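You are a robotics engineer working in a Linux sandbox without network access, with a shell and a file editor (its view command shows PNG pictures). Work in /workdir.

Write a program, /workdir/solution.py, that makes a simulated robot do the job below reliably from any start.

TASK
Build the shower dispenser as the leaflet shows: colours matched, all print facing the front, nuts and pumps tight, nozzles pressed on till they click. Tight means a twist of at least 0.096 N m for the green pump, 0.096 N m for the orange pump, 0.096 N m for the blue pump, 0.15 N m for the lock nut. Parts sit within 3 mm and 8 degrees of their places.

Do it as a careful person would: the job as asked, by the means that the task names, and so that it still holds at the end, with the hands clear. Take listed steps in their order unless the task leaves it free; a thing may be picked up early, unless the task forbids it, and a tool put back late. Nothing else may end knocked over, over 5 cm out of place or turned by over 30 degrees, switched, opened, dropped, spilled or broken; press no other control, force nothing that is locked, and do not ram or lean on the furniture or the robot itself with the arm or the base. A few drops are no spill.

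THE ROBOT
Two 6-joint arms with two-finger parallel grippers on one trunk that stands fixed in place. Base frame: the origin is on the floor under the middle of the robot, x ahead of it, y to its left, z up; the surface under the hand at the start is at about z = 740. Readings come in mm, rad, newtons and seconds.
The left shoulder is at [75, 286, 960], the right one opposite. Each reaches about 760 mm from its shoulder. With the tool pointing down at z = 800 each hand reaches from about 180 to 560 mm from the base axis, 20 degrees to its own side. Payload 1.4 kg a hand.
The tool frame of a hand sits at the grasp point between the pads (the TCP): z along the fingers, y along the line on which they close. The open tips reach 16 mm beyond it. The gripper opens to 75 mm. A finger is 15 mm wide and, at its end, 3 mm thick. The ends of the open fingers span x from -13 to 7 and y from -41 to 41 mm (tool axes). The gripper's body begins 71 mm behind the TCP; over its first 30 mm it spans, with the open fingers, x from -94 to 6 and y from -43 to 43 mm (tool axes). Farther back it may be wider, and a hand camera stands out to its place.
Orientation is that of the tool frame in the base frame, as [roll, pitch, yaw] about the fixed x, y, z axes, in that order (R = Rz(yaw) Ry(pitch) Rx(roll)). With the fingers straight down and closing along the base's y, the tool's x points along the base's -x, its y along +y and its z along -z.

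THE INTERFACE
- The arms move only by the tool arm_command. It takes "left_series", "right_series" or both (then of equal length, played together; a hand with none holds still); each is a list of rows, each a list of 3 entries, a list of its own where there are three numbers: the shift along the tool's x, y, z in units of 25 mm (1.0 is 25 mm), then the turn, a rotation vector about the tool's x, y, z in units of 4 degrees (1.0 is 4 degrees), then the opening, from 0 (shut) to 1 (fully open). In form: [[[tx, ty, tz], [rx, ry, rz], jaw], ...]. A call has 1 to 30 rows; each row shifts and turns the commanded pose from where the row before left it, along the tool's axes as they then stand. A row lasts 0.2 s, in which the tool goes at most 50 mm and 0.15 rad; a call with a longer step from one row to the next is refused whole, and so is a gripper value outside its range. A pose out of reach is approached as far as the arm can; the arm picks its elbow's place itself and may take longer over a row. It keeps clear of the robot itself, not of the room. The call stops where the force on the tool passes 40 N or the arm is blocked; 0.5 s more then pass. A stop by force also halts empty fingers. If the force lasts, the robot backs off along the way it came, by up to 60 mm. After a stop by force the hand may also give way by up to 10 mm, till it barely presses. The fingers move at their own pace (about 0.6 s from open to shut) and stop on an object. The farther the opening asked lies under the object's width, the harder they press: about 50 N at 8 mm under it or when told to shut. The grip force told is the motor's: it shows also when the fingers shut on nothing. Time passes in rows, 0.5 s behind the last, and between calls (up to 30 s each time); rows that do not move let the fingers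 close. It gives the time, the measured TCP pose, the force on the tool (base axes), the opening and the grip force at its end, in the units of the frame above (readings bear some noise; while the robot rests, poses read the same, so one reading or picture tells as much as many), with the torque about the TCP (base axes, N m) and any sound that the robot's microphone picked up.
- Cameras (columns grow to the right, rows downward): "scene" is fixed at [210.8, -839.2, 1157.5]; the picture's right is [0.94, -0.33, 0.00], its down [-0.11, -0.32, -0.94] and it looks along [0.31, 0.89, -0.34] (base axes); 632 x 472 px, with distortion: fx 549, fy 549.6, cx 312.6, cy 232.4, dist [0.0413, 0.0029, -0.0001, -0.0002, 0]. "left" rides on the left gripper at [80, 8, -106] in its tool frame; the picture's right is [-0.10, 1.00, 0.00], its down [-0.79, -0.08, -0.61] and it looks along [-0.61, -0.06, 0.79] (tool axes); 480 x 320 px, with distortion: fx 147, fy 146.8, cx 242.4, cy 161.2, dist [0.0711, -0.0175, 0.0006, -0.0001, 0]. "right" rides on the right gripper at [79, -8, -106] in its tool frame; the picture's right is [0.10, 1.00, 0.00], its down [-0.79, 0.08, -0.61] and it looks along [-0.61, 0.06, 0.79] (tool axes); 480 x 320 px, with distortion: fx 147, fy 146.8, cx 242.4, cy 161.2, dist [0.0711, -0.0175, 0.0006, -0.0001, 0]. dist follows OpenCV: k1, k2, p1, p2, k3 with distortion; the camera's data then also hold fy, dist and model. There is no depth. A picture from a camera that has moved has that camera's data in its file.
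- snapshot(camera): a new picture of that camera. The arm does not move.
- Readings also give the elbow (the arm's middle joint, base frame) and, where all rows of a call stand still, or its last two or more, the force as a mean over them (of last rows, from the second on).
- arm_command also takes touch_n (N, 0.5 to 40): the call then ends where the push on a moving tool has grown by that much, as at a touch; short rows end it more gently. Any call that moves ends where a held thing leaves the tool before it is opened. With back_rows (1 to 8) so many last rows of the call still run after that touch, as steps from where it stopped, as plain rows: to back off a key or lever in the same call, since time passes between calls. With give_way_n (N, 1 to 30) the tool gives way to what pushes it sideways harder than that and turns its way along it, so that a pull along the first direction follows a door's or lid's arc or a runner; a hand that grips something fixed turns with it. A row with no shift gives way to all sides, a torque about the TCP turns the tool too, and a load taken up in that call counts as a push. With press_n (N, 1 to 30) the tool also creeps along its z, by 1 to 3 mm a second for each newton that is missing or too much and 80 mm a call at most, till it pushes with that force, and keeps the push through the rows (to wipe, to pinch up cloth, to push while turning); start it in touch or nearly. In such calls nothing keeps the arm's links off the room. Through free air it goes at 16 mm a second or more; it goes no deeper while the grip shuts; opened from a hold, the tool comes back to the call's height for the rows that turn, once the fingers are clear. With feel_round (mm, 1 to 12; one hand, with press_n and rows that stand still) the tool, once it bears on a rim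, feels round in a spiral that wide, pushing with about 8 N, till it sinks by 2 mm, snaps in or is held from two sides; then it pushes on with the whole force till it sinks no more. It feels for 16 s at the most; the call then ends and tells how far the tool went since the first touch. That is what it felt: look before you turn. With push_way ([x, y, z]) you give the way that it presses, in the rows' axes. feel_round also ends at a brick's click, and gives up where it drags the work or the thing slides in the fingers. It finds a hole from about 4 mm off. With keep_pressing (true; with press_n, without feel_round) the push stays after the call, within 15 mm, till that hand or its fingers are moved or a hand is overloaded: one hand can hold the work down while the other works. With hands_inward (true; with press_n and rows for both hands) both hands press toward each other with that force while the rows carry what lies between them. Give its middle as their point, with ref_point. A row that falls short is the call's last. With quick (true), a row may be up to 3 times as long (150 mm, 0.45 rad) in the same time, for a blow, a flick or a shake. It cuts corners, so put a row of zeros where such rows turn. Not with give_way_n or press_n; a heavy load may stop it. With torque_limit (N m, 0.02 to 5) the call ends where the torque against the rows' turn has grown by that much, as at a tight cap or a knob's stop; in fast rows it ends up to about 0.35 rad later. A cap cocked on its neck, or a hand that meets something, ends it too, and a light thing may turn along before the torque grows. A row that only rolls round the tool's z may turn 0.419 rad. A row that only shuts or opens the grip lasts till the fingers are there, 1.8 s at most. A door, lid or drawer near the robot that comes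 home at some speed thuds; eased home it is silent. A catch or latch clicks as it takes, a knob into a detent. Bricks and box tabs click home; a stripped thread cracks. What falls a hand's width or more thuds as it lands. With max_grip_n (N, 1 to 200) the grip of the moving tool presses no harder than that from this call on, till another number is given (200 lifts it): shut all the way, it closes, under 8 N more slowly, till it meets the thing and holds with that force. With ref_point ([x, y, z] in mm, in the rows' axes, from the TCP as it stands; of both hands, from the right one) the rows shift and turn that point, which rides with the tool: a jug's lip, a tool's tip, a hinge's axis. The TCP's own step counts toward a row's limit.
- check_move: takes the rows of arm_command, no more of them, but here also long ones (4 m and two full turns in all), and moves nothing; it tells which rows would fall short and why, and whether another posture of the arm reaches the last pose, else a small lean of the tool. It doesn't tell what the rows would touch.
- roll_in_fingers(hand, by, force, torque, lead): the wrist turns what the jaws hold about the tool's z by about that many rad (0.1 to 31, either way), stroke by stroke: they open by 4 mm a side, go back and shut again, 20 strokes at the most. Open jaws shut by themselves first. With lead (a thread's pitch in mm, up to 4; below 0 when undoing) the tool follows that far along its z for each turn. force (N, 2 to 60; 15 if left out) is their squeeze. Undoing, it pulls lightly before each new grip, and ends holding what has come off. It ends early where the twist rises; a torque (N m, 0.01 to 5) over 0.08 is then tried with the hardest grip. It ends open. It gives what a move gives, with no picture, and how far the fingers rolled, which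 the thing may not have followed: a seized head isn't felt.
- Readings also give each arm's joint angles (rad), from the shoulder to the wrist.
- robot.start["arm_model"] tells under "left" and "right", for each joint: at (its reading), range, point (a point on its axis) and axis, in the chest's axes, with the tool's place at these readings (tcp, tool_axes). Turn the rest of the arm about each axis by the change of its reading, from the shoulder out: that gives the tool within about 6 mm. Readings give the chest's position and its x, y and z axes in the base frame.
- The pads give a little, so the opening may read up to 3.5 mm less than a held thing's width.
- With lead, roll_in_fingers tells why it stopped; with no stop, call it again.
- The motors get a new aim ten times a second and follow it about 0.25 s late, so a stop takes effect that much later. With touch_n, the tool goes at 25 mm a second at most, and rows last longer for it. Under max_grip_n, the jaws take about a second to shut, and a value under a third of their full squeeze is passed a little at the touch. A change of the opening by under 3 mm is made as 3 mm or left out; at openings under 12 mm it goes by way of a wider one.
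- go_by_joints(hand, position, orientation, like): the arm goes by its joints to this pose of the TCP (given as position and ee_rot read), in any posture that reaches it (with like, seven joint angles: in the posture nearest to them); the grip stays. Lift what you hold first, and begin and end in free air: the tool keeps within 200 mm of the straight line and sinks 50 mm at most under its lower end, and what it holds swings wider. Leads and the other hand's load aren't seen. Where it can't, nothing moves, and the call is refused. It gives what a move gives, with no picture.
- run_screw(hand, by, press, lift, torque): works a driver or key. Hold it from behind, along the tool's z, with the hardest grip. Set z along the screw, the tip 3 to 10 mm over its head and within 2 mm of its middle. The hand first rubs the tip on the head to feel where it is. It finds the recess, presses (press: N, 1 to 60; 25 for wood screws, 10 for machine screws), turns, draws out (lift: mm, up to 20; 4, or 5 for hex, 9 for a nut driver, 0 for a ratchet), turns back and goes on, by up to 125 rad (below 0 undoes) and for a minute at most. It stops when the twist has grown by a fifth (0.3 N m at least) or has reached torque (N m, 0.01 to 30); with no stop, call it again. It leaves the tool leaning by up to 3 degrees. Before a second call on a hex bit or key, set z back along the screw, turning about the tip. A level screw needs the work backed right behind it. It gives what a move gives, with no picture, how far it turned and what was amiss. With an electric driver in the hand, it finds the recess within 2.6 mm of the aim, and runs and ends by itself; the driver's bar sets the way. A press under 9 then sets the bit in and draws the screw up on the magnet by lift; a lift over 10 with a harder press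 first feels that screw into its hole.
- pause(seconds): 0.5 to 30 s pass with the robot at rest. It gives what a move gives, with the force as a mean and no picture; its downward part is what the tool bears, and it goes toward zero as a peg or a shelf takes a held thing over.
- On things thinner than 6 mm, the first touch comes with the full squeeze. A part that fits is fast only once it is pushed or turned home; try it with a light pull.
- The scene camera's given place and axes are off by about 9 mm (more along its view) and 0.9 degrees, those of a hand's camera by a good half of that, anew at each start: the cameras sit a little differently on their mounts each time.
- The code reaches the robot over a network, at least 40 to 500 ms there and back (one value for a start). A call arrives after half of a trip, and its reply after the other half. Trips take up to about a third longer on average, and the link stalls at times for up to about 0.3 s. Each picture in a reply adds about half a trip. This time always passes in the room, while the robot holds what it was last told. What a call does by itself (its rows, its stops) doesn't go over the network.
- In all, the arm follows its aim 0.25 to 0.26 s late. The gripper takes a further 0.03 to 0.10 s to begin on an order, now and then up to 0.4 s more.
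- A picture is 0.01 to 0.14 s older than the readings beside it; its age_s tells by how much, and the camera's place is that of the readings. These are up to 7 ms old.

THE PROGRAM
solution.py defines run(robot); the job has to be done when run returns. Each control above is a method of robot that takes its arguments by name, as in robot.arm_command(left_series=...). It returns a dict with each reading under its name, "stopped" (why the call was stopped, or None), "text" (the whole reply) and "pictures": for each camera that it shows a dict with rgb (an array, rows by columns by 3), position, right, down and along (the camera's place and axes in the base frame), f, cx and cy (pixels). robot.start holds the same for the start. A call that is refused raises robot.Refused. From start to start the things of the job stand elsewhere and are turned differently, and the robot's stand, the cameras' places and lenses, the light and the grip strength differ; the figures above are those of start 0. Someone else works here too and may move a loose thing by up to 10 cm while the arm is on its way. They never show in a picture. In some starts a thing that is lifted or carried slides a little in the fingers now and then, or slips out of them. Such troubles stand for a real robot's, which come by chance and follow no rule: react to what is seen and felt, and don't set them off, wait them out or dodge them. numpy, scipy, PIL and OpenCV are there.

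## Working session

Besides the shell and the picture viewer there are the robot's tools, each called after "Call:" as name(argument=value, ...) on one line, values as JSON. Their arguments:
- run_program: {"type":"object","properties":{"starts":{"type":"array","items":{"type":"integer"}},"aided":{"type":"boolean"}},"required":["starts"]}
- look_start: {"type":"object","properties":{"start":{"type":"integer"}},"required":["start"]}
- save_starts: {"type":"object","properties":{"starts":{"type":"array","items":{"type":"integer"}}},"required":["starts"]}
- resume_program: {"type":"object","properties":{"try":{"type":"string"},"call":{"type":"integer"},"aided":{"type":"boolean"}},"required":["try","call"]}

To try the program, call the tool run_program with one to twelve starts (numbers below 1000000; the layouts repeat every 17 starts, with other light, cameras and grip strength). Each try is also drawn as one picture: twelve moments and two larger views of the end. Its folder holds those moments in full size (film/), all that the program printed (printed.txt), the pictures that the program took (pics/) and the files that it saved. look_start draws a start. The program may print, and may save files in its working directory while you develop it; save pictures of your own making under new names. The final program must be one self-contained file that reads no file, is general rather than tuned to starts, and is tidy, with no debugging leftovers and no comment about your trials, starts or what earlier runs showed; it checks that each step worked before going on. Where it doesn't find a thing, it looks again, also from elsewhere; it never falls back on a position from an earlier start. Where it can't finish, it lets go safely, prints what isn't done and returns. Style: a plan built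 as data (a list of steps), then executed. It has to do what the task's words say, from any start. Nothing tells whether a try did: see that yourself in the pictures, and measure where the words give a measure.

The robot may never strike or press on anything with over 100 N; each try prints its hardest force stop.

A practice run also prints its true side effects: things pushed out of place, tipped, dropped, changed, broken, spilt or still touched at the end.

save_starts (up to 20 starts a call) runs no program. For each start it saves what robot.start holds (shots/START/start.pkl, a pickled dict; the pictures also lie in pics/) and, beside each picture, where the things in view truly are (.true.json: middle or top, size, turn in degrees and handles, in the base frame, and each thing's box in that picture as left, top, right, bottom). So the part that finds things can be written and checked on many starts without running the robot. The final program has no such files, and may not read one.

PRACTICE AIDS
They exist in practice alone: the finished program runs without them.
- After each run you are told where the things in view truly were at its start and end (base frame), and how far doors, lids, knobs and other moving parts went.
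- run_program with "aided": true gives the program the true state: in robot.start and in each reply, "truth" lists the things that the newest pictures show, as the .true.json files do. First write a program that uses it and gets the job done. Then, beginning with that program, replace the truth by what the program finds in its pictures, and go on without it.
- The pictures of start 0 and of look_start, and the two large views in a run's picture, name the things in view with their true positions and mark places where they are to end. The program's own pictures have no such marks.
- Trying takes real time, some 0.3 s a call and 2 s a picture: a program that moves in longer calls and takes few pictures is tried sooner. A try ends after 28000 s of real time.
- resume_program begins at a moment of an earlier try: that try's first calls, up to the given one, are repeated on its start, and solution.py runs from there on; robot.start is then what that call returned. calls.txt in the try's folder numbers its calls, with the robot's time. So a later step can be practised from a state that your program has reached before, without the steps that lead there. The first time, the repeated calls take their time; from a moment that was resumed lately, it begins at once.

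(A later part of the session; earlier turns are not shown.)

```bash
cd /workdir && wc src/*.py && cat solution.py && cat src/a_base.py src/d_things.py
```

```text
   121    430   3480 src/a_base.py
   134    843   6766 src/b_shape.py
    73    556   3639 src/c_kin.py
   251   1959  14006 src/d_things.py
    71    379   3529 src/e_arm.py
   180   1183   9925 src/f_picture.py
   346   2314  20261 src/g_map.py
   101    633   5437 src/h_space.py
   184   1132   9830 src/i_rig.py
   141   1015   8005 src/j_carry.py
   152    960   8515 src/k_find.py
   161    876   7855 src/l_hands.py
   132    907   7165 src/m_fit.py
   127    824   6975 src/n_slide.py
   118    809   6505 src/o_screw.py
   157    839   7638 src/p_job.py
  2449  15659 129531 total
import sys; sys.path.insert(0,'/workdir')
from x30 import *
def run(robot): run30(robot)
import contextlib
import functools
import itertools
from collections import defaultdict, namedtuple

import cv2
import numpy as np
from scipy.spatial import ConvexHull
from scipy.spatial.transform import Rotation

cv2.setNumThreads(1)

TABLE = 740.0
DEG = np.pi / 180
X, Y, Z = np.eye(3)
COLOURS = ("green", "orange", "blue")
PAINTS = ("table", "steel", "white", "black", "wood") + COLOURS
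SHADES = np.array([(1.13, 1, 0.72), (1.02, 1, 0.92), (1.02, 1, 0.92), (1, 1, 1), (1.45, 1, 0.52),
                   (0.5, 1, 0.5), (2.1, 1, 0.28), (0.55, 1, 1.6)])      # red, green and blue of each paint


class Trouble(Exception):
    """A step did not go as planned."""


class Stopped(Trouble):
    """The robot ended a move early."""


class NoGrasp(Trouble):
    """No chain of grasps takes a thing to where it is wanted."""


# ---------------------------------------------------------------- poses
# Poses are 4 x 4 matrices in mm; most helpers also take whole arrays of them.

def norm(vector):
    return np.linalg.norm(vector, axis=-1)


def unit(vector):
    return vector / (norm(vector)[..., None] + 1e-12)


def wrap(angle):
    return (angle + np.pi) % (2 * np.pi) - np.pi


def turn(vector):
    """The rotation matrix of a rotation vector."""
    vector = np.asarray(vector, float)
    return Rotation.from_rotvec(vector.reshape(-1, 3)).as_matrix().reshape(vector.shape[:-1] + (3, 3))


def turn_of(matrix):
    """The rotation vector of a rotation matrix or a pose."""
    flat = np.array(matrix[..., :3, :3]).reshape(-1, 3, 3)
    return Rotation.from_matrix(flat).as_rotvec().reshape(matrix.shape[:-2] + (3,))


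def about(axis, angle):
    return turn(np.asarray(angle, float)[..., None] * axis)


def frame(position=(0, 0, 0), rotation=np.eye(3)):
    pose = np.zeros(np.broadcast_shapes(np.shape(position)[:-1], rotation.shape[:-2]) + (4, 4))
    pose[..., :3, :3], pose[..., :3, 3], pose[..., 3, 3] = rotation, position, 1
    return pose


def spun(axis, degrees):
    return frame(rotation=about(axis, np.asarray(degrees) * DEG))


def inverse(pose):
    back = pose[..., :3, :3].swapaxes(-1, -2)
    return frame(-(back @ pose[..., :3, 3:])[..., 0], back)


def apply(pose, points):
    points = np.asarray(points, float)
    if points.ndim == 1:
        return pose[..., :3, :3] @ points + pose[..., :3, 3]
    return points @ pose[..., :3, :3].swapaxes(-1, -2) + pose[..., None, :3, 3]


def nudged(pose, step):
    """The pose shifted by step[:3] and turned about its own origin by step[3:], in outer axes."""
    return frame(pose[..., :3, 3] + step[..., :3], turn(step[..., 3:]) @ pose[..., :3, :3])


def shifted(pose, shift):
    return frame(pose[..., :3, 3] + shift, pose[..., :3, :3])


def step_between(start, end):
    rotation = end[..., :3, :3] @ start[..., :3, :3].swapaxes(-1, -2)
    return np.concatenate([end[..., :3, 3] - start[..., :3, 3], turn_of(rotation)], -1)


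def between(start, end, shares):
    return nudged(start, np.asarray(shares)[..., None] * step_between(start, end))


def yaw_of(pose):
    return np.arctan2(pose[..., 1, 0], pose[..., 0, 0])


def tilt_of(pose):
    return np.arccos(np.clip(pose[..., 2, 2], -1, 1))


def lever(offset):
    """Turns a small step about one point into the same step about a point at this offset."""
    matrix = np.eye(6)
    matrix[:3, 3:] = np.cross(np.eye(3), offset).T
    return matrix


def grid(*axes):
    return np.stack(np.meshgrid(*axes, indexing="ij"), -1).reshape(-1, len(axes))


# ---------------------------------------------------------------- the things
# Each has its origin in the middle of its foot, and its front towards its own -y.

POCKETS = dict(zip(COLOURS, (-62.0, 0.0, 62.0)))
POSTS = (-106.0, 106.0)
ROW, SLOT_ROW = 8.0, -33.0
FLOOR, SLOT_TOP, POCKET_TOP, POST_TOP, STUD_TOP = 5.6, 15.0, 25.4, 113.6, 131.2

PAD = np.array([-1.0, 0, 9])    # the middle of the fingers' ends, in the tool's frame
ALL_ROUND = np.arange(0, 360, 15)
Grasp = namedtuple("Grasp", "pose width cost")

# A thing's shape may fit in several turns, its twins. The sign tells which is the true one: probes on a face
# and beside them, the face's normal, a test of their colours, and from how far that can be told.
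Sign = namedtuple("Sign", "twins inner outer normal test reach")
SURE = 0.8      # the lead in votes that settles it; one near, square look gives one vote


class Kind(Shape):
    """A shape with its marks (patches of one paint that give it away), its ways of resting and its grasps."""

    def __init__(self, solids, marks, rests, grasps=(), weight=0.0, round_=False, sign=None, least=0.45, faces_us=False,
                 slack=0.0, parks=None, **lines):
        super().__init__(solids, **lines)
        self.marks, self.rests, self.grasps = marks, rests, grasps
        self.slack = slack      # degrees by which it may lean when it is set down
        self.weight, self.round, self.sign, self.least, self.faces_us = weight, round_, sign, least, faces_us
        self.parks = parks or [pose for pose in rests if apply(pose, self.corners)[:, 2].min() < TABLE + 1]


def rest(height, axis=Z, degrees=0):
    return frame((0, 0, TABLE + height)) @ spun(axis, degrees)


def pinches(tips, width, headings, pitches, best=10, cost=0.0):
    """Grasps that lean about the closing line, with the fingers' lowest corners at the point given."""
    heading, pitch = grid(headings, pitches).T
    rise = 7 * np.cos(pitch * DEG) + np.maximum(8 * np.sin(pitch * DEG), -3 * np.sin(pitch * DEG))
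    poses = aimed(tips + np.outer(rise, Z), heading, pitch) @ frame(-PAD)
    return [Grasp(pose, width, cost + abs(lean - best) / 60) for pose, lean in zip(poses, pitch)]


def pinches_lying(rest_, points, height, width, pitches=(-33, -22, -5, 15, 35, 49)):
    """Grasps of a thing that lies on its side: across its axis, at these points of it, this high over the table."""
    heading = np.arctan2(rest_[1, 2], rest_[0, 2]) / DEG
    return [grasp._replace(pose=inverse(rest_) @ grasp.pose) for x, y, _ in apply(rest_, points)
            for grasp in pinches((x, y, TABLE + height), width, (heading, heading + 180), pitches, cost=1.5)]


def on_axis(*heights):
    return np.outer(heights, Z)


def on_front(y, across, up):
    return np.insert(grid(across, up), 1, y, axis=1)


def is_printed(colour, share, inner, outer):
    """From -1 to 1: whether the inner probes have lost this share of the colour that the outer ones have."""
    plain, inner, outer = (np.log(rgb) - np.log(rgb).mean() for rgb in (SHADES[PAINTS.index(colour)], inner + 2, outer + 2))
    inner, outer = np.array([inner, outer]) @ plain / (plain @ plain)
    return np.clip(2.5 * (outer - inner) / max(outer, 0.4) / share - 1.25, -1, 1)


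def is_closed(inner, outer):
    """From -1 to 1: whether the inner colour is as bright as the outer one."""
    return np.clip((0.3 - abs(np.log((inner.mean() + 4) / (outer.mean() + 4)))) / 0.2, -1, 1)


def stand_kind():
    solids, ridges = [block("steel", 0, 0, (0, FLOOR), 240, 88)], []
    for x in POCKETS.values():
        solids.append(block("black", x, SLOT_ROW, (FLOOR, SLOT_TOP), 57, 11))
        ridges.append(loop(np.array([[1, 1], [-1, 1], [-1, -1], [1, -1]]) * 25.25 + [x, ROW], POCKET_TOP))
        for side in (-25.25, 25.25):
            solids += [block("steel", x + side, ROW, (FLOOR, POCKET_TOP), 2.5, 53, drawn=False),
                       block("steel", x, ROW + side, (FLOOR, POCKET_TOP), 53, 2.5, drawn=False)]
    for x in POSTS:
        solids += [rod("steel", x, ROW, (FLOOR, POST_TOP), 13.8), rod("steel", x, ROW, (POST_TOP - 1, STUD_TOP), 7.8, (0, 1))]
    marks = [Mark(block("grey", 0, 0, (0, 8), 240, 88)), Mark(block("black", 0, SLOT_ROW, (5, 14), 181, 11), 0.3)]
    grasps = [grasp for x in (-31, 31) for grasp in pinches((x, ROW, 10), 14, (90, -90), range(-20, 60, 10))]
    return Kind(solids, marks, [rest(0)], grasps, weight=9.0, ridges=ridges)


def flask_kind(colour):
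    solids = [block(colour, 0, 0, (0, 102.8), 46, 46, 5, (3, 4)), rod(colour, 0, 0, (102, 130), 22.9)]
    marks = [Mark(block(colour, 0, 0, (1, 102), 44, 44)), Mark(drum(colour, (104, 130), 23), 0.3)]
    grasps = pinches((0, 0, 108), 22.9, ALL_ROUND, (-42, -25, 0, 15, 25, 35, 50, 60, 70, 80), best=20)
    twins, across = spun(Z, (0, 90, 180, 270)), np.linspace(-13, 13, 5)
    rests = [rest(0), *rest(23, X, 90) @ twins]
    grasps += [grasp for lying in rests[1:] for grasp in pinches_lying(lying, on_axis(50), 17.0, 46, (-15, 10, 35))]
    sign = Sign(twins, on_front(-23, across, np.linspace(40, 84, 8)),
                on_front(-23, across, (18, 26, 96)), -Y, functools.partial(is_printed, colour, 0.9), 700)
    return Kind(solids, marks, rests[:2], grasps, weight=0.6, sign=sign, parks=rests, rims=[rim(0, 0, 130, 17)])


def plate_kind(colour):
    twins = np.array([np.eye(4), spun(Z, 180), *[frame(28 * Z) @ spun(axis, 180) for axis in (X, Y)]])
    flat = rest(1.9, X, -90)
    grasps = pinches((0, 0, 16), 49.2, (90,), (-35, -20, 0, 10, 20, 30, 45, 50, 55), best=45)
    grasps += pinches((0, -2, 22), 49.2, (90,), (30, 45, 55), best=45, cost=3)
    grasps += pinches((0, 0, 16), 3.8, (0,), (-20, 0, 20, 40), cost=0.5)
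    grasps += pinches_lying(flat, on_axis(23), 1.0, 49.2)
    grasps = [grasp._replace(pose=twin @ grasp.pose) for twin in twins for grasp in grasps]
    across = np.linspace(-19, 19, 20)
    sign = Sign(twins, on_front(-1.9, across, (17, 18.7, 20.3, 22)), on_front(-1.9, across[::2], (8, 12)), -Y,
                functools.partial(is_printed, colour, 0.5), 280)
    return Kind([block(colour, 0, 0, (0, 28), 49.2, 3.8)], [Mark(block(colour, 0, 0, (5, 28), 49.2, 3.8))],
                [rest(4), rest(0), flat, flat @ twins[1]], grasps, sign=sign)


def bar_kind():
    holes = [(x, 0, 6, 26) for x in POCKETS.values()]
    rims = [rim(*hole) for hole in holes] + [rim(x, 0, 6, 9) for x in POSTS]
    marks = [Mark(block("grey", 0, 0, (0, 6), 240, 40), holes=holes)]
    grasps = [grasp for x, z, cost in ((0, -2.5, 0), (0, 1.5, 2), (-31, 1.5, 3), (31, 1.5, 3), (-85, 1.5, 5), (85, 1.5, 5))
              for grasp in pinches((x, 0, z), 40, (0, 180), range(-10, 60, 10), cost=cost)]
    grasps += [grasp for y in (-15.7, 15.7) for grasp in pinches((0, y, 0.5), 8.6, (0, 180), (10, 20, 30), cost=2)]    # by a hole
    return Kind([block("black", 0, 0, (0, 6), 240, 40)], marks, [rest(10), rest(0)], grasps, weight=0.5, rims=rims)


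def nut_kind():
    twins, lying = np.array([np.eye(4), frame(16 * Z) @ spun(Y, 180)]), rest(10.7, X, 90)
    grasps = pinches((0, 0, 4), 21.4, ALL_ROUND, (-15, 0, 10, 20, 30, 40, 50))
    grasps += [grasp._replace(pose=twins[1] @ grasp.pose) for grasp in pinches((0, 0, 4), 21.4, ALL_ROUND[::2], (-33, 10, 49))]
    grasps += [grasp._replace(pose=spun(Z, yaw) @ grasp.pose) for yaw in ALL_ROUND[::3]
               for grasp in pinches_lying(lying, on_axis(2, 14), 5.0, 21.4)]
    ring = np.c_[outline(2, 2, 1, 8), np.zeros(8)]
    sign = Sign(twins, 1.8 * ring + 16 * Z, 7 * ring + 16 * Z, Z, is_closed, 300)
    return Kind([rod("steel", 0, 0, (0, 16), 21.4, (0, 2))], [Mark(drum("grey", (0, 15), 21))], [rest(0), lying], grasps,
                round_=True, sign=sign, least=0.3, slack=12.0)


def pump_kind(colour):
    solids = [rod(colour, 0, 0, (97.3, 114.3), 31.8, (0, 1.5)), rod(colour, 0, 0, (113, 122.4), 15),
              rod("white", 0, 0, (121, 134), 7.2), rod("white", 0, 0, (80, 98), 12), rod("white", 0, 0, (0, 81), 5.2)]
    grasps = pinches((0, 0, 101), 31.8, ALL_ROUND, (-42, -30, 0, 10, 20, 30, 40, 52, 62, 72, 82))
    turned = rest(134, Y, 180)
    grasps += [grasp._replace(pose=inverse(turned) @ grasp.pose)
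               for grasp in pinches((0, 0, TABLE + 23), 31.8, ALL_ROUND[::2], (30, 50, 58), cost=1.5)]
    marks = [Mark(drum(colour, (97, 115), 32)), Mark(drum("white", (5, 96), 8), 0.8)]
    rests = [rest(10), rest(15.9, X, 90), rest(2.6, X, 82.2), rest(76, X, 123), turned]
    return Kind(solids, marks, rests, grasps, round_=True, slack=12.0, parks=rests[1:2])


def nozzle_kind(colour):
    solids = [rod(colour, 0, 0, (0, 17.8), 21.2, (0, 1.5)), block(colour, 0, -21, (11, 17), 6.7, 26)]
    marks = [Mark(drum(colour, (0, 18), 21.5)), Mark(block(colour, 0, -24, (11, 17), 6.7, 20), 0.7)]
    headings = [middle + side for middle in (90, -90) for side in range(-30, 31, 15)]
    grasps = pinches((0, 0, 4), 21.2, headings, (-15, 0, 10, 20, 30, 40, 50))
    turned = rest(17.8, Y, 180)
    across = pinches((0, 0, TABLE + 3), 21.2, (90, -90), (-15, 10, 35), cost=1.5)
    along = pinches((0, -11.9, TABLE + 1), 44.6, (-12, 12, 168, 192), (-33, 49), cost=1.5)
    grasps += [grasp._replace(pose=inverse(turned) @ grasp.pose) for grasp in across + along]
    sides = [rest(10.6, Y, 90 * side) @ spun(Z, 12 * side) for side in (1, -1)]
    grasps += [grasp for side in sides for grasp in pinches_lying(side, on_axis(9, 14) - 11.9 * Y, 2.0, 44.6)]
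    return Kind(solids, marks, [rest(0), turned, *sides], grasps, slack=12.0)


def rack_kind():
    solids = [block("wood", 0, 0, (0, 4), 180, 62, drawn=False), block("wood", 0, 0, (98.6, 107.4), 180, 39),
              *[block("wood", x, 0, (4, 99), 7.5, 39) for x in (-86, 86)]]
    return Kind(solids, [Mark(block("wood", 0, 0, (0, 107), 180, 42))], [rest(0)])


def holder_kind():
    solids = [block("wood", 0, 0, (0, 4), 240, 24, drawn=False), block("wood", 0, 0, (0, 14), 210, 12, drawn=False)]
    return Kind(solids, [Mark(block("wood", 0, 0, (0, 6), 240, 24))], [rest(0)])


def cradle_kind():
    """The two wooden supports that the bar lies on."""
    supports = [block("wood", x, 0, (0, 13), 14, 62, drawn=False) for x in (-82, 82)]
    return Kind([*supports, block("wood", 0, 0, (0, 4), 164, 14, drawn=False)], [], [rest(0)])


def leaflet_kind():
    """The slanted board on its foot; its origin is the middle of its lower edge."""
    def prism(paint, *profile):
        return Solid([[x, y, z] for x in (-213, 213) for y, z in profile], paint, drawn=False)

    board = (0, 0), (170, 250), (173, 248), (3, -2)
    return Kind([prism("white", *board, (170, 0))], [Mark(prism("grey", *board))], [rest(0)], faces_us=True)


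def hand_solids(side, opening):
    """Fingers, body, and last the camera with its stalk, in the tool's frame."""
    def finger(sign, *sections):
        return Solid([[x, sign * (opening / 2 + y), z] for z, front, back, inner, outer in sections
                      for x in (front, back) for y in (inner, outer)], "black")

    sections = [(16, 7, -4, 0, 3), (-24, 7, -48, 1, 13), (-50, 7, -93, 3, 20), (-71, 7, -94, 3, 20)]
    fingers = [finger(sign, *part) for sign in (-1, 1) for part in (sections[:2], sections[1:])]
    stalk = Solid([[x, 8 * side + y, z + rise] for x, z in ((-20, -108), (80, -118))
                   for y in (-5, 5) for rise in (-5, 5)], "black")
    return [*fingers, block("black", -44, 0, (-88, -71), 100, 86), rod("black", -44, 0, (-195, -88), 62),
            stalk, block("black", 86, 8 * side, (-128, -106), 20, 26)]


class Thing:
    """A thing of the job, placed in the room, in a hand or on another thing."""

    def __init__(self, name, kind, slot):
        self.name, self.kind, self.slot = name, kind, slot
        self.parent, self.local, self.known = None, frame((400, 0, TABLE)) @ spun(Z, -90), False
        self.votes = np.zeros(len(kind.sign.twins) if kind.sign else 1)     # for each twin being the true one
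        self.tried = []         # tool poses at which a hand has reached for it
        self.gripped = frame()  # its pose in the hand as that took it
        self.latched = False    # whether it was heard to click home

    @property
    def pose(self):
        return self.local if self.parent is None else self.parent.pose @ self.local

    @property
    def base(self):
        """The thing that it stands on in the end, or itself."""
        return self.parent.base if isinstance(self.parent, Thing) else self

    @property
    def middle(self):
        return apply(self.pose, self.kind.middle)

    @property
    def sure(self):
        """Whether it is known which way round the thing is."""
        return (self.votes[0] - self.votes[1:] > SURE).all()

    def turn_to(self, twin):
        """Takes this twin for the true one."""
        twins = self.kind.sign.twins
        order = np.abs((twins[twin] @ twins)[:, None] - twins).sum((2, 3)).argmin(1)
        self.local, self.gripped, self.votes = self.local @ twins[twin], self.gripped @ twins[twin], self.votes[order]

    def turn_like(self, pose):
        """Takes the twin that lies most like this pose; a round thing on its side gets its own y upward."""
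        if self.kind.sign:
            self.turn_to(norm(step_between(pose, self.pose @ self.kind.sign.twins)[:, 3:]).argmin())
        if self.kind.round and abs(self.pose[2, 2]) < 0.95:
            self.local = self.local @ frame(rotation=about(Z, np.arctan2(-self.pose[2, 0], self.pose[2, 1])))


def make_things(first_slot):
    kinds = {"stand": stand_kind(), "bar": bar_kind(), "first nut": nut_kind(), "second nut": nut_kind(),
             "rack": rack_kind(), "holder": holder_kind(), "cradle": cradle_kind(), "leaflet": leaflet_kind()}
    for colour in COLOURS:
        kinds |= {f"{colour} flask": flask_kind(colour), f"{colour} nameplate": plate_kind(colour),
                  f"{colour} pump": pump_kind(colour), f"{colour} nozzle": nozzle_kind(colour)}
    return {name: Thing(name, kind, first_slot + 6 * k + np.arange(6)) for k, (name, kind) in enumerate(kinds.items())}
```

```bash
cd /workdir && cat src/i_rig.py src/m_fit.py
```

```text
# ---------------------------------------------------------------- moving and looking

EMPTY = 5.5     # shut fingers that read less hold a thin thing or none
GIVE = 135.0    # mm by which the tool may trail its aim before the robot may give that aim up


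def push(force=(0, 0, 0), torque=(0, 0, 0)):
    return np.r_[force, torque].astype(float)


class Rig:
    """The robot's controls, with the soft joints' lag made up for."""

    def __init__(self, robot):
        self.robot, self.map = robot, Map(robot.start)
        self.arms, self.things = self.map.arms, self.map.things
        self.busy, self.astray, self.clicked, self.picture, self.fits = self.arms[0], True, False, None, {}

    def call(self, control, **arguments):
        try:
            reply = getattr(self.robot, control)(**arguments)
        except self.robot.Refused as refusal:
            raise Trouble(f"{control} was refused: {refusal}") from None
        self.clicked |= any(sound in reply["text"] for sound in ("click", "snap"))
        stopped, before = reply["stopped"], [arm.opening for arm in self.arms]
        for arm in self.arms:
            arm.read(reply)
        for arm, opening in zip(self.arms, before):
            load = self.held(arm)
            if load and arm.opening < EMPTY and (opening >= EMPTY or (arm is self.busy and "left the tool" in str(stopped))):
                self.map.lose(load)
                raise Trouble(f"the {load.name} slipped out of the fingers")
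        if stopped:
            raise Stopped(f"the arm was stopped: {stopped}")

    def held(self, arm):
        return next((thing for thing in self.map.known() if thing.parent is arm), None)

    def look(self, arm, *wanted):
        """Takes a picture and corrects the map by it; says whether all wanted things were where expected."""
        self.picture = Picture(self.robot.snapshot(camera=arm.name)["pictures"][arm.name], arm)
        arm.q = self.picture.q
        if (load := self.held(arm)) in wanted:
            self.fits = self.map.take_in_held(self.picture, load, *wanted)
            if not self.fits[load] and arm.opening < EMPTY:
                self.map.lose(load)
                raise Trouble(f"the {load.name} is not seen in the fingers")
        else:
            self.fits = self.map.take_in(self.picture, *wanted)
        return all(self.fits[thing] for thing in wanted)

    def send(self, arm, aims, jaws=None, **options):
        """Sends one row for each of these aims of the joints."""
        poses = chain(arm.root, np.array([arm.aim, *aims]))[0]
        steps = inverse(poses[:-1]) @ poses[1:]
        rows = list(map(list, zip((steps[:, :3, 3] / 25).round(9).tolist(), (turn_of(steps) / 4 / DEG).round(9).tolist(),
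                                  jaws or [arm.jaw] * len(steps))))
        for part in np.array_split(np.arange(len(rows)), 1 + (len(rows) - 1) // 30):
            self.astray = True
            self.call("arm_command", **{f"{arm.name}_series": rows[part[0]:part[-1] + 1]}, **options)
            arm.aim = aims[part[-1]]
            self.astray = norm(np.diff(chain(arm.root, np.array([arm.aim, arm.q]))[0], axis=0)[0, :3, 3]) > GIVE

    def rebase(self):
        """Makes the robot's aims and the ones reckoned here the same again, after a stop."""
        for arm in self.arms if self.astray else ():
            pose, arm.aim = chain(arm.root, arm.q)[0], arm.q
            self.call("go_by_joints", hand=arm.name, position=pose[:3, 3].tolist(),
                      orientation=Rotation.from_matrix(pose[:3, :3]).as_euler("xyz").tolist())
        self.astray = False

    def lead(self, arm, path, wrench):
        """How far the aims must lie beyond the joints to exert this wrench at the pads and bear the load."""
        load = self.held(arm)
        wrench = wrench + push(Z * load.kind.weight) if load else wrench
        return load_torques(arm.root, path, wrench, apply(chain(arm.root, path)[0], PAD)) / STIFFNESS + arm.droop

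    def follow(self, arm, path, lead):
        """Sends a path of joint angles with this lead, and puts in rows where a step would be too long."""
        self.rebase()
        aims = np.vstack([arm.aim, path + lead])
        poses = chain(arm.root, aims)[0]
        steps = step_between(poses[:-1], poses[1:])
        counts = np.maximum(norm(steps[:, :3]) / 47, norm(steps[:, 3:]) / 0.145).astype(int) + 1
        self.send(arm, np.vstack([np.linspace(a, b, n + 1)[1:] for a, b, n in zip(aims, aims[1:], counts)]))

    def drag_along(self, arm, path, wrench=push()):
        """Follows a path with the aims ahead by what the joints' friction takes."""
        rates = np.diff(np.vstack([arm.q, path]), axis=0)
        self.follow(arm, path, self.lead(arm, path, wrench) + FRICTION * np.tanh(rates / 0.0005))

    @staticmethod
    def pace(poses, speed):
        """Shares of the way along these poses, one for each row, with a soft start and stop."""
        steps = step_between(poses[:-1], poses[1:])
        rows = len(steps) * max(norm(steps[:, :3]).max() / (0.2 * speed), norm(steps[:, 3:]).max() / 0.135)
        count = int(rows + min(rows, 1.2)) + 1
        pace = np.minimum(np.minimum(np.arange(1, count + 1) / 1.7, np.arange(count, 0, -1) / 2.2), 1)
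        return np.cumsum(pace) / pace.sum()

    def drive(self, arm, goals, speed=215):
        """Moves the joints straight through these readings; speed is in mm a second."""
        legs = [start + np.outer(self.pace(chain(arm.root, np.linspace(start, end, 9))[0], speed), end - start)
                for start, end in zip([arm.q, *goals], goals)]
        if legs:
            self.drag_along(arm, np.vstack(legs))

    def line(self, arm, pose, shares):
        path = arm.joints_for(between(arm.pose, pose, shares))
        if leeway(path[-1]) < 0:
            raise Trouble(f"the {arm.name} arm cannot reach that far")
        return path

    def glide(self, arm, pose, speed=100, wrench=push()):
        """Moves the tool in a straight line."""
        self.drag_along(arm, self.line(arm, pose, self.pace(np.array([arm.pose, pose]), speed)), wrench)

    def ease(self, arm, pose, speed=40, wrench=push()):
        """Moves the tool in a straight line with a dying tremble, which frees the joints from their friction."""
        shares = np.r_[self.pace(np.array([arm.pose, pose]), speed), np.ones(4)]
        shares = np.r_[shares, np.ones(max(9 - len(shares), 0))]
        left = np.arange(len(shares))[::-1]
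        tremble = np.minimum(0.55 + 0.15 * left, 1.7) * (-1) ** left * (left > 0)
        path = self.line(arm, pose, shares)
        self.follow(arm, path, self.lead(arm, path, np.outer(shares, wrench)) + np.outer(tremble, FRICTION))

    def settle(self, arm, pose, speed=40):
        """Eases to a pose in free air, and learns by how much the joints fall short there."""
        self.ease(arm, pose, speed)
        if -10 < arm.pose[2, 3] - pose[2, 3] < 6:
            arm.droop = np.clip(arm.droop + 0.6 * (arm.joints_for(pose) - arm.q), -2 * FRICTION, 2 * FRICTION)

    def come_down(self, arm, pose):
        """Comes down on a pose from close above it, in two goes if the first falls short."""
        if norm((pose - arm.pose)[:2, 3]) > 3:
            self.glide(arm, frame([*pose[:2, 3], arm.pose[2, 3] - 10], pose[:3, :3]))
        self.settle(arm, pose, speed=50)
        if norm((pose - arm.pose)[:3, 3]) > 2.5:
            self.settle(arm, pose)

    def feel(self, arm, poses, forces):
        """Goes through these poses, one for each row, trembling and pushing with these forces."""
        path, left = arm.joints_for(poses), np.arange(len(poses))[::-1]
        tremble = np.outer(1.5 * (-1) ** left * (left > 0), FRICTION)
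        self.follow(arm, path, self.lead(arm, path, np.c_[forces, 0 * forces]) + tremble)

    def scrub(self, arm, pose, sideways, down):
        """Holds the aim at a pose and pushes down and all round in a spiral, with these forces."""
        angles = np.arange(14) * 2 * np.pi / 4.6
        swell = sideways * np.interp(np.arange(14), [0, 7, 10, 13], [0.4, 1, 1, 0])
        twist = swell * np.sin(0.63 * angles) * self.held(arm).kind.corners[:, 0].max() / 1000
        wrenches = np.c_[swell * np.cos(angles), swell * np.sin(angles), np.full(14, -down), np.outer(twist, Z)]
        path = np.tile(arm.joints_for(pose), (14, 1))
        self.follow(arm, path, self.lead(arm, path, wrenches))

    def relax(self, arm):
        """Aims the joints where they are, so that the hand pushes no more."""
        self.rebase()
        self.follow(arm, np.linspace(arm.aim, arm.q, 3)[1:], 0)

    def grip(self, arm, opening, newtons=200):
        self.rebase()
        arm.jaw = float(np.clip(opening / 75, 0, 1))
        self.send(arm, [arm.aim], max_grip_n=newtons)

    def skin(self, arm):
        """Points on the hand and on what it holds."""
        load = self.held(arm)
        points = hand_skin(arm.side, round(arm.opening if load else max(arm.opening, 75 * arm.jaw)))
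        return points if load is None else np.vstack([points, apply(load.local, kind_skin(load.kind))], dtype=np.float32)

    def space(self, *without):
        """What the hands must keep clear of; a lost stand counts at its last place."""
        return Space([thing for thing in self.things.values()
                      if (thing.known or thing.name == "stand") and thing not in without and thing.parent not in self.arms])

    def travel(self, arm, goal):
        """Takes the other arm out of the way, and goes round all things to a posture."""
        self.busy, other, arm.droop = arm, self.arms[arm.side > 0], 0.0
        if np.abs(other.q - other.resting).max() > 0.1:
            self.drive(other, self.space().route(other, other.q, other.resting, self.skin(other)))
        self.drive(arm, self.space().route(arm, arm.q, goal, self.skin(arm)))


# ---------------------------------------------------------------- fitting parts in

SEATED = np.array([0.5, 0.5, 1.0, 0.005, 0.005, 0.008])
ABOVE = 10.0    # mm over a rim at which a part is lined up
ASIDE = 1.3 * np.array([0 * X, 0 * X, Y, -Y, X, -X])    # where one try after another aims


def spiral(pose, radius, count=25):
    """Poses that wind outward round this one and come back to it, with a slight twist to and fro."""
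    rows = np.arange(count)
    radii, angles = radius * np.interp(rows, [0, 0.75 * count, count - 3, count - 1], [0.25, 1, 1, 0]), rows * 0.86
    shifts = np.outer(radii * np.cos(angles), X) + np.outer(radii * np.sin(angles), Y)
    return nudged(pose, np.c_[shifts, np.outer(radius / 4 * DEG * np.sin(0.54 * rows), Z)])


class Fitter(Hands):
    """Lines a held part up with its seat by sight, and finds the way in by feel."""

    def place_on(self, thing, host):
        return inverse(host.pose) @ thing.pose

    def rise_over(self, thing, host, seat):
        """How far the thing is above its seat."""
        return (self.place_on(thing, host) - seat)[2, 3]

    def is_over(self, thing, host, seat, rise):
        """Whether the thing is right above its seat, by no more than this."""
        return self.rise_over(thing, host, seat) < rise and norm((self.place_on(thing, host) - seat)[:2, 3]) < 5.5

    def built(self):
        """The stand and the parts on it."""
        stand = self.things["stand"]
        return [thing for thing in self.map.known() if thing.base is stand]

    def look_at_work(self, arm, *wanted):
        """Looks at the stand with its parts, and at other things; says whether the stand is where it was."""
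        built = self.built()
        self.map.loosen(built[0], MOVED / 5)
        self.look(arm, *dict.fromkeys([*built, *wanted]))
        return any(self.fits[thing] for thing in built)

    def check_work(self, arm, *wanted):
        """Makes sure that the stand is still there."""
        if not self.look_at_work(arm, *wanted):
            self.map.lose(self.things["stand"])
            raise Trouble("the stand is not where it was")

    def line_up(self, thing, host, seat, rise, moves=3):
        """Brings the held thing to this height over its seat, by looks at it and at the stand."""
        arm = thing.parent
        for attempt in range(moves + 1):
            self.look_at_work(arm, thing)
            tool = self.correct(thing, host.pose @ seat, rise)
            miss = step_between(thing.pose, tool @ thing.local) * [1, 1, 0.2, 30, 30, 30]
            if attempt == moves or max(norm(miss[:3]), norm(miss[3:])) < 0.9 + 0.3 * attempt:
                return
            self.settle(arm, tool)

    def grope(self, thing, host, poses, down=0.7, along=0.0):
        """Feels along these poses in the host's frame, pushing so hard down and along its x; bears down at the last."""
        rows, count = np.arange(len(poses) + 5), len(poses)
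        forces = np.outer(np.interp(rows, [0, 4, count - 4, count], [0, along, along, 0]), host.pose[:3, 0])
        forces -= np.outer(np.where(rows < count, down, 2.5), Z)
        self.feel(thing.parent, self.tool_for(thing, host.pose @ poses[np.minimum(rows, count - 1)]), forces)

    def feel_in(self, thing, host, seat, rim, aside):
        """Lowers the held thing onto a rim and feels round till it sinks; says whether it did."""
        arm, passed, aim = thing.parent, rim - 3, shifted(seat, aside + (rim - 1.5) * Z)
        self.line_up(thing, host, shifted(seat, aside), rim + ABOVE)
        if rim < 3.5:       # too little depth to tell by sight: the rim is touched beside the hole first
            beside = shifted(aim, 3.5 * unit(aside + 0.1 * (X + Y)))
            self.ease(arm, self.tool_for(thing, host.pose @ beside), speed=25)
            self.grope(thing, host, beside[None])
            passed = max(self.rise_over(thing, host, seat) - 1.5, rim - 3.8)
        else:
            self.ease(arm, self.tool_for(thing, host.pose @ aim, -4), speed=25)
        for radius in (3, 5.5):
            if self.rise_over(thing, host, seat) > passed:
                self.grope(thing, host, spiral(aim, radius))
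        if self.rise_over(thing, host, seat) > passed:
            return False
        self.look_at_work(arm, thing)
        return self.rise_over(thing, host, seat) < rim + 0.5

    def insert(self, thing, host, seat, rim):
        """Takes the held thing past a rim at this height over its seat."""
        arm = thing.parent
        for aside in ASIDE:
            self.settle(arm, self.tool_for(thing, host.pose @ shifted(seat, aside), rim + ABOVE), speed=70)
            if self.feel_in(thing, host, seat, rim, aside):
                return
            self.glide(arm, shifted(arm.pose, 7 * Z))
        raise Trouble(f"the {thing.name} did not go in")

    def slot_in(self, thing, host, seat, rim):
        """Sweeps one lower corner of the held plate into its slot, slides it to the slot's end and rights the plate."""
        arm, sides, rows = thing.parent, np.array([1, -1]), np.arange(25)
        corners = frame(np.outer(sides, X) * thing.kind.corners[:, 0].max())
        choices = shifted(seat @ corners @ spun(Y, 8 * sides) @ inverse(corners), rim * Z - 4 * np.outer(sides, X))
        choice = strain(arm, self.tool_for(thing, host.pose @ choices), HOVER, least=0).argmin()
        tilted, side = choices[choice], sides[choice]
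        sweep = np.outer(np.interp(rows, [4, 12, 21, 24], [-3, 3.5, -3.5, 0]), Y)
        sweep += np.outer(np.interp(rows, [0, 4, 12, 24], [5, -2.5, -4, -6]), Z)
        for aside in (0, 1.5, -1, 2.5, 0):
            start = shifted(tilted, (aside - 3) * Y)
            self.settle(arm, self.tool_for(thing, host.pose @ start, 7), speed=70)
            self.line_up(thing, host, start, 7, moves=2)
            self.grope(thing, host, shifted(tilted, sweep + aside * Y))
            _, y, z = (self.place_on(thing, host) - tilted)[:3, 3]
            if z < -3.5 and abs(y) < 4.5:
                at_end = shifted(tilted, [4 * side, y, -rim])
                poses = between(at_end, shifted(seat, y * Y), np.interp(rows[:17], [8, 16], [0, 1]))
                self.grope(thing, host, poses, down=2.5, along=1.2 * side)
                if self.rise_over(thing, host, seat) < rim - 4.5:
                    return
            self.glide(arm, shifted(arm.pose, (rim + 8 - self.rise_over(thing, host, seat)) * Z))
        raise Trouble(f"the {thing.name} did not go in")

    def push_home(self, thing, host, seat):
        """Takes an inserted thing straight down to its seat."""
        arm, aside = thing.parent, (self.place_on(thing, host) - seat)[:3, 3] * [1, 1, 0]
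        tool = self.tool_for(thing, host.pose @ shifted(seat, aside), -3)
        self.ease(arm, tool)
        for sideways, down in ((1.5, 3), (3, 6), (3, 10)):
            if self.rise_over(thing, host, seat) > 1.6:
                self.scrub(arm, tool, sideways, down)
                self.look_at_work(arm, thing)
        if not self.is_over(thing, host, seat, 3):
            self.glide(arm, shifted(tool, 35 * Z))
            raise Trouble(f"the {thing.name} did not go all the way down")
```

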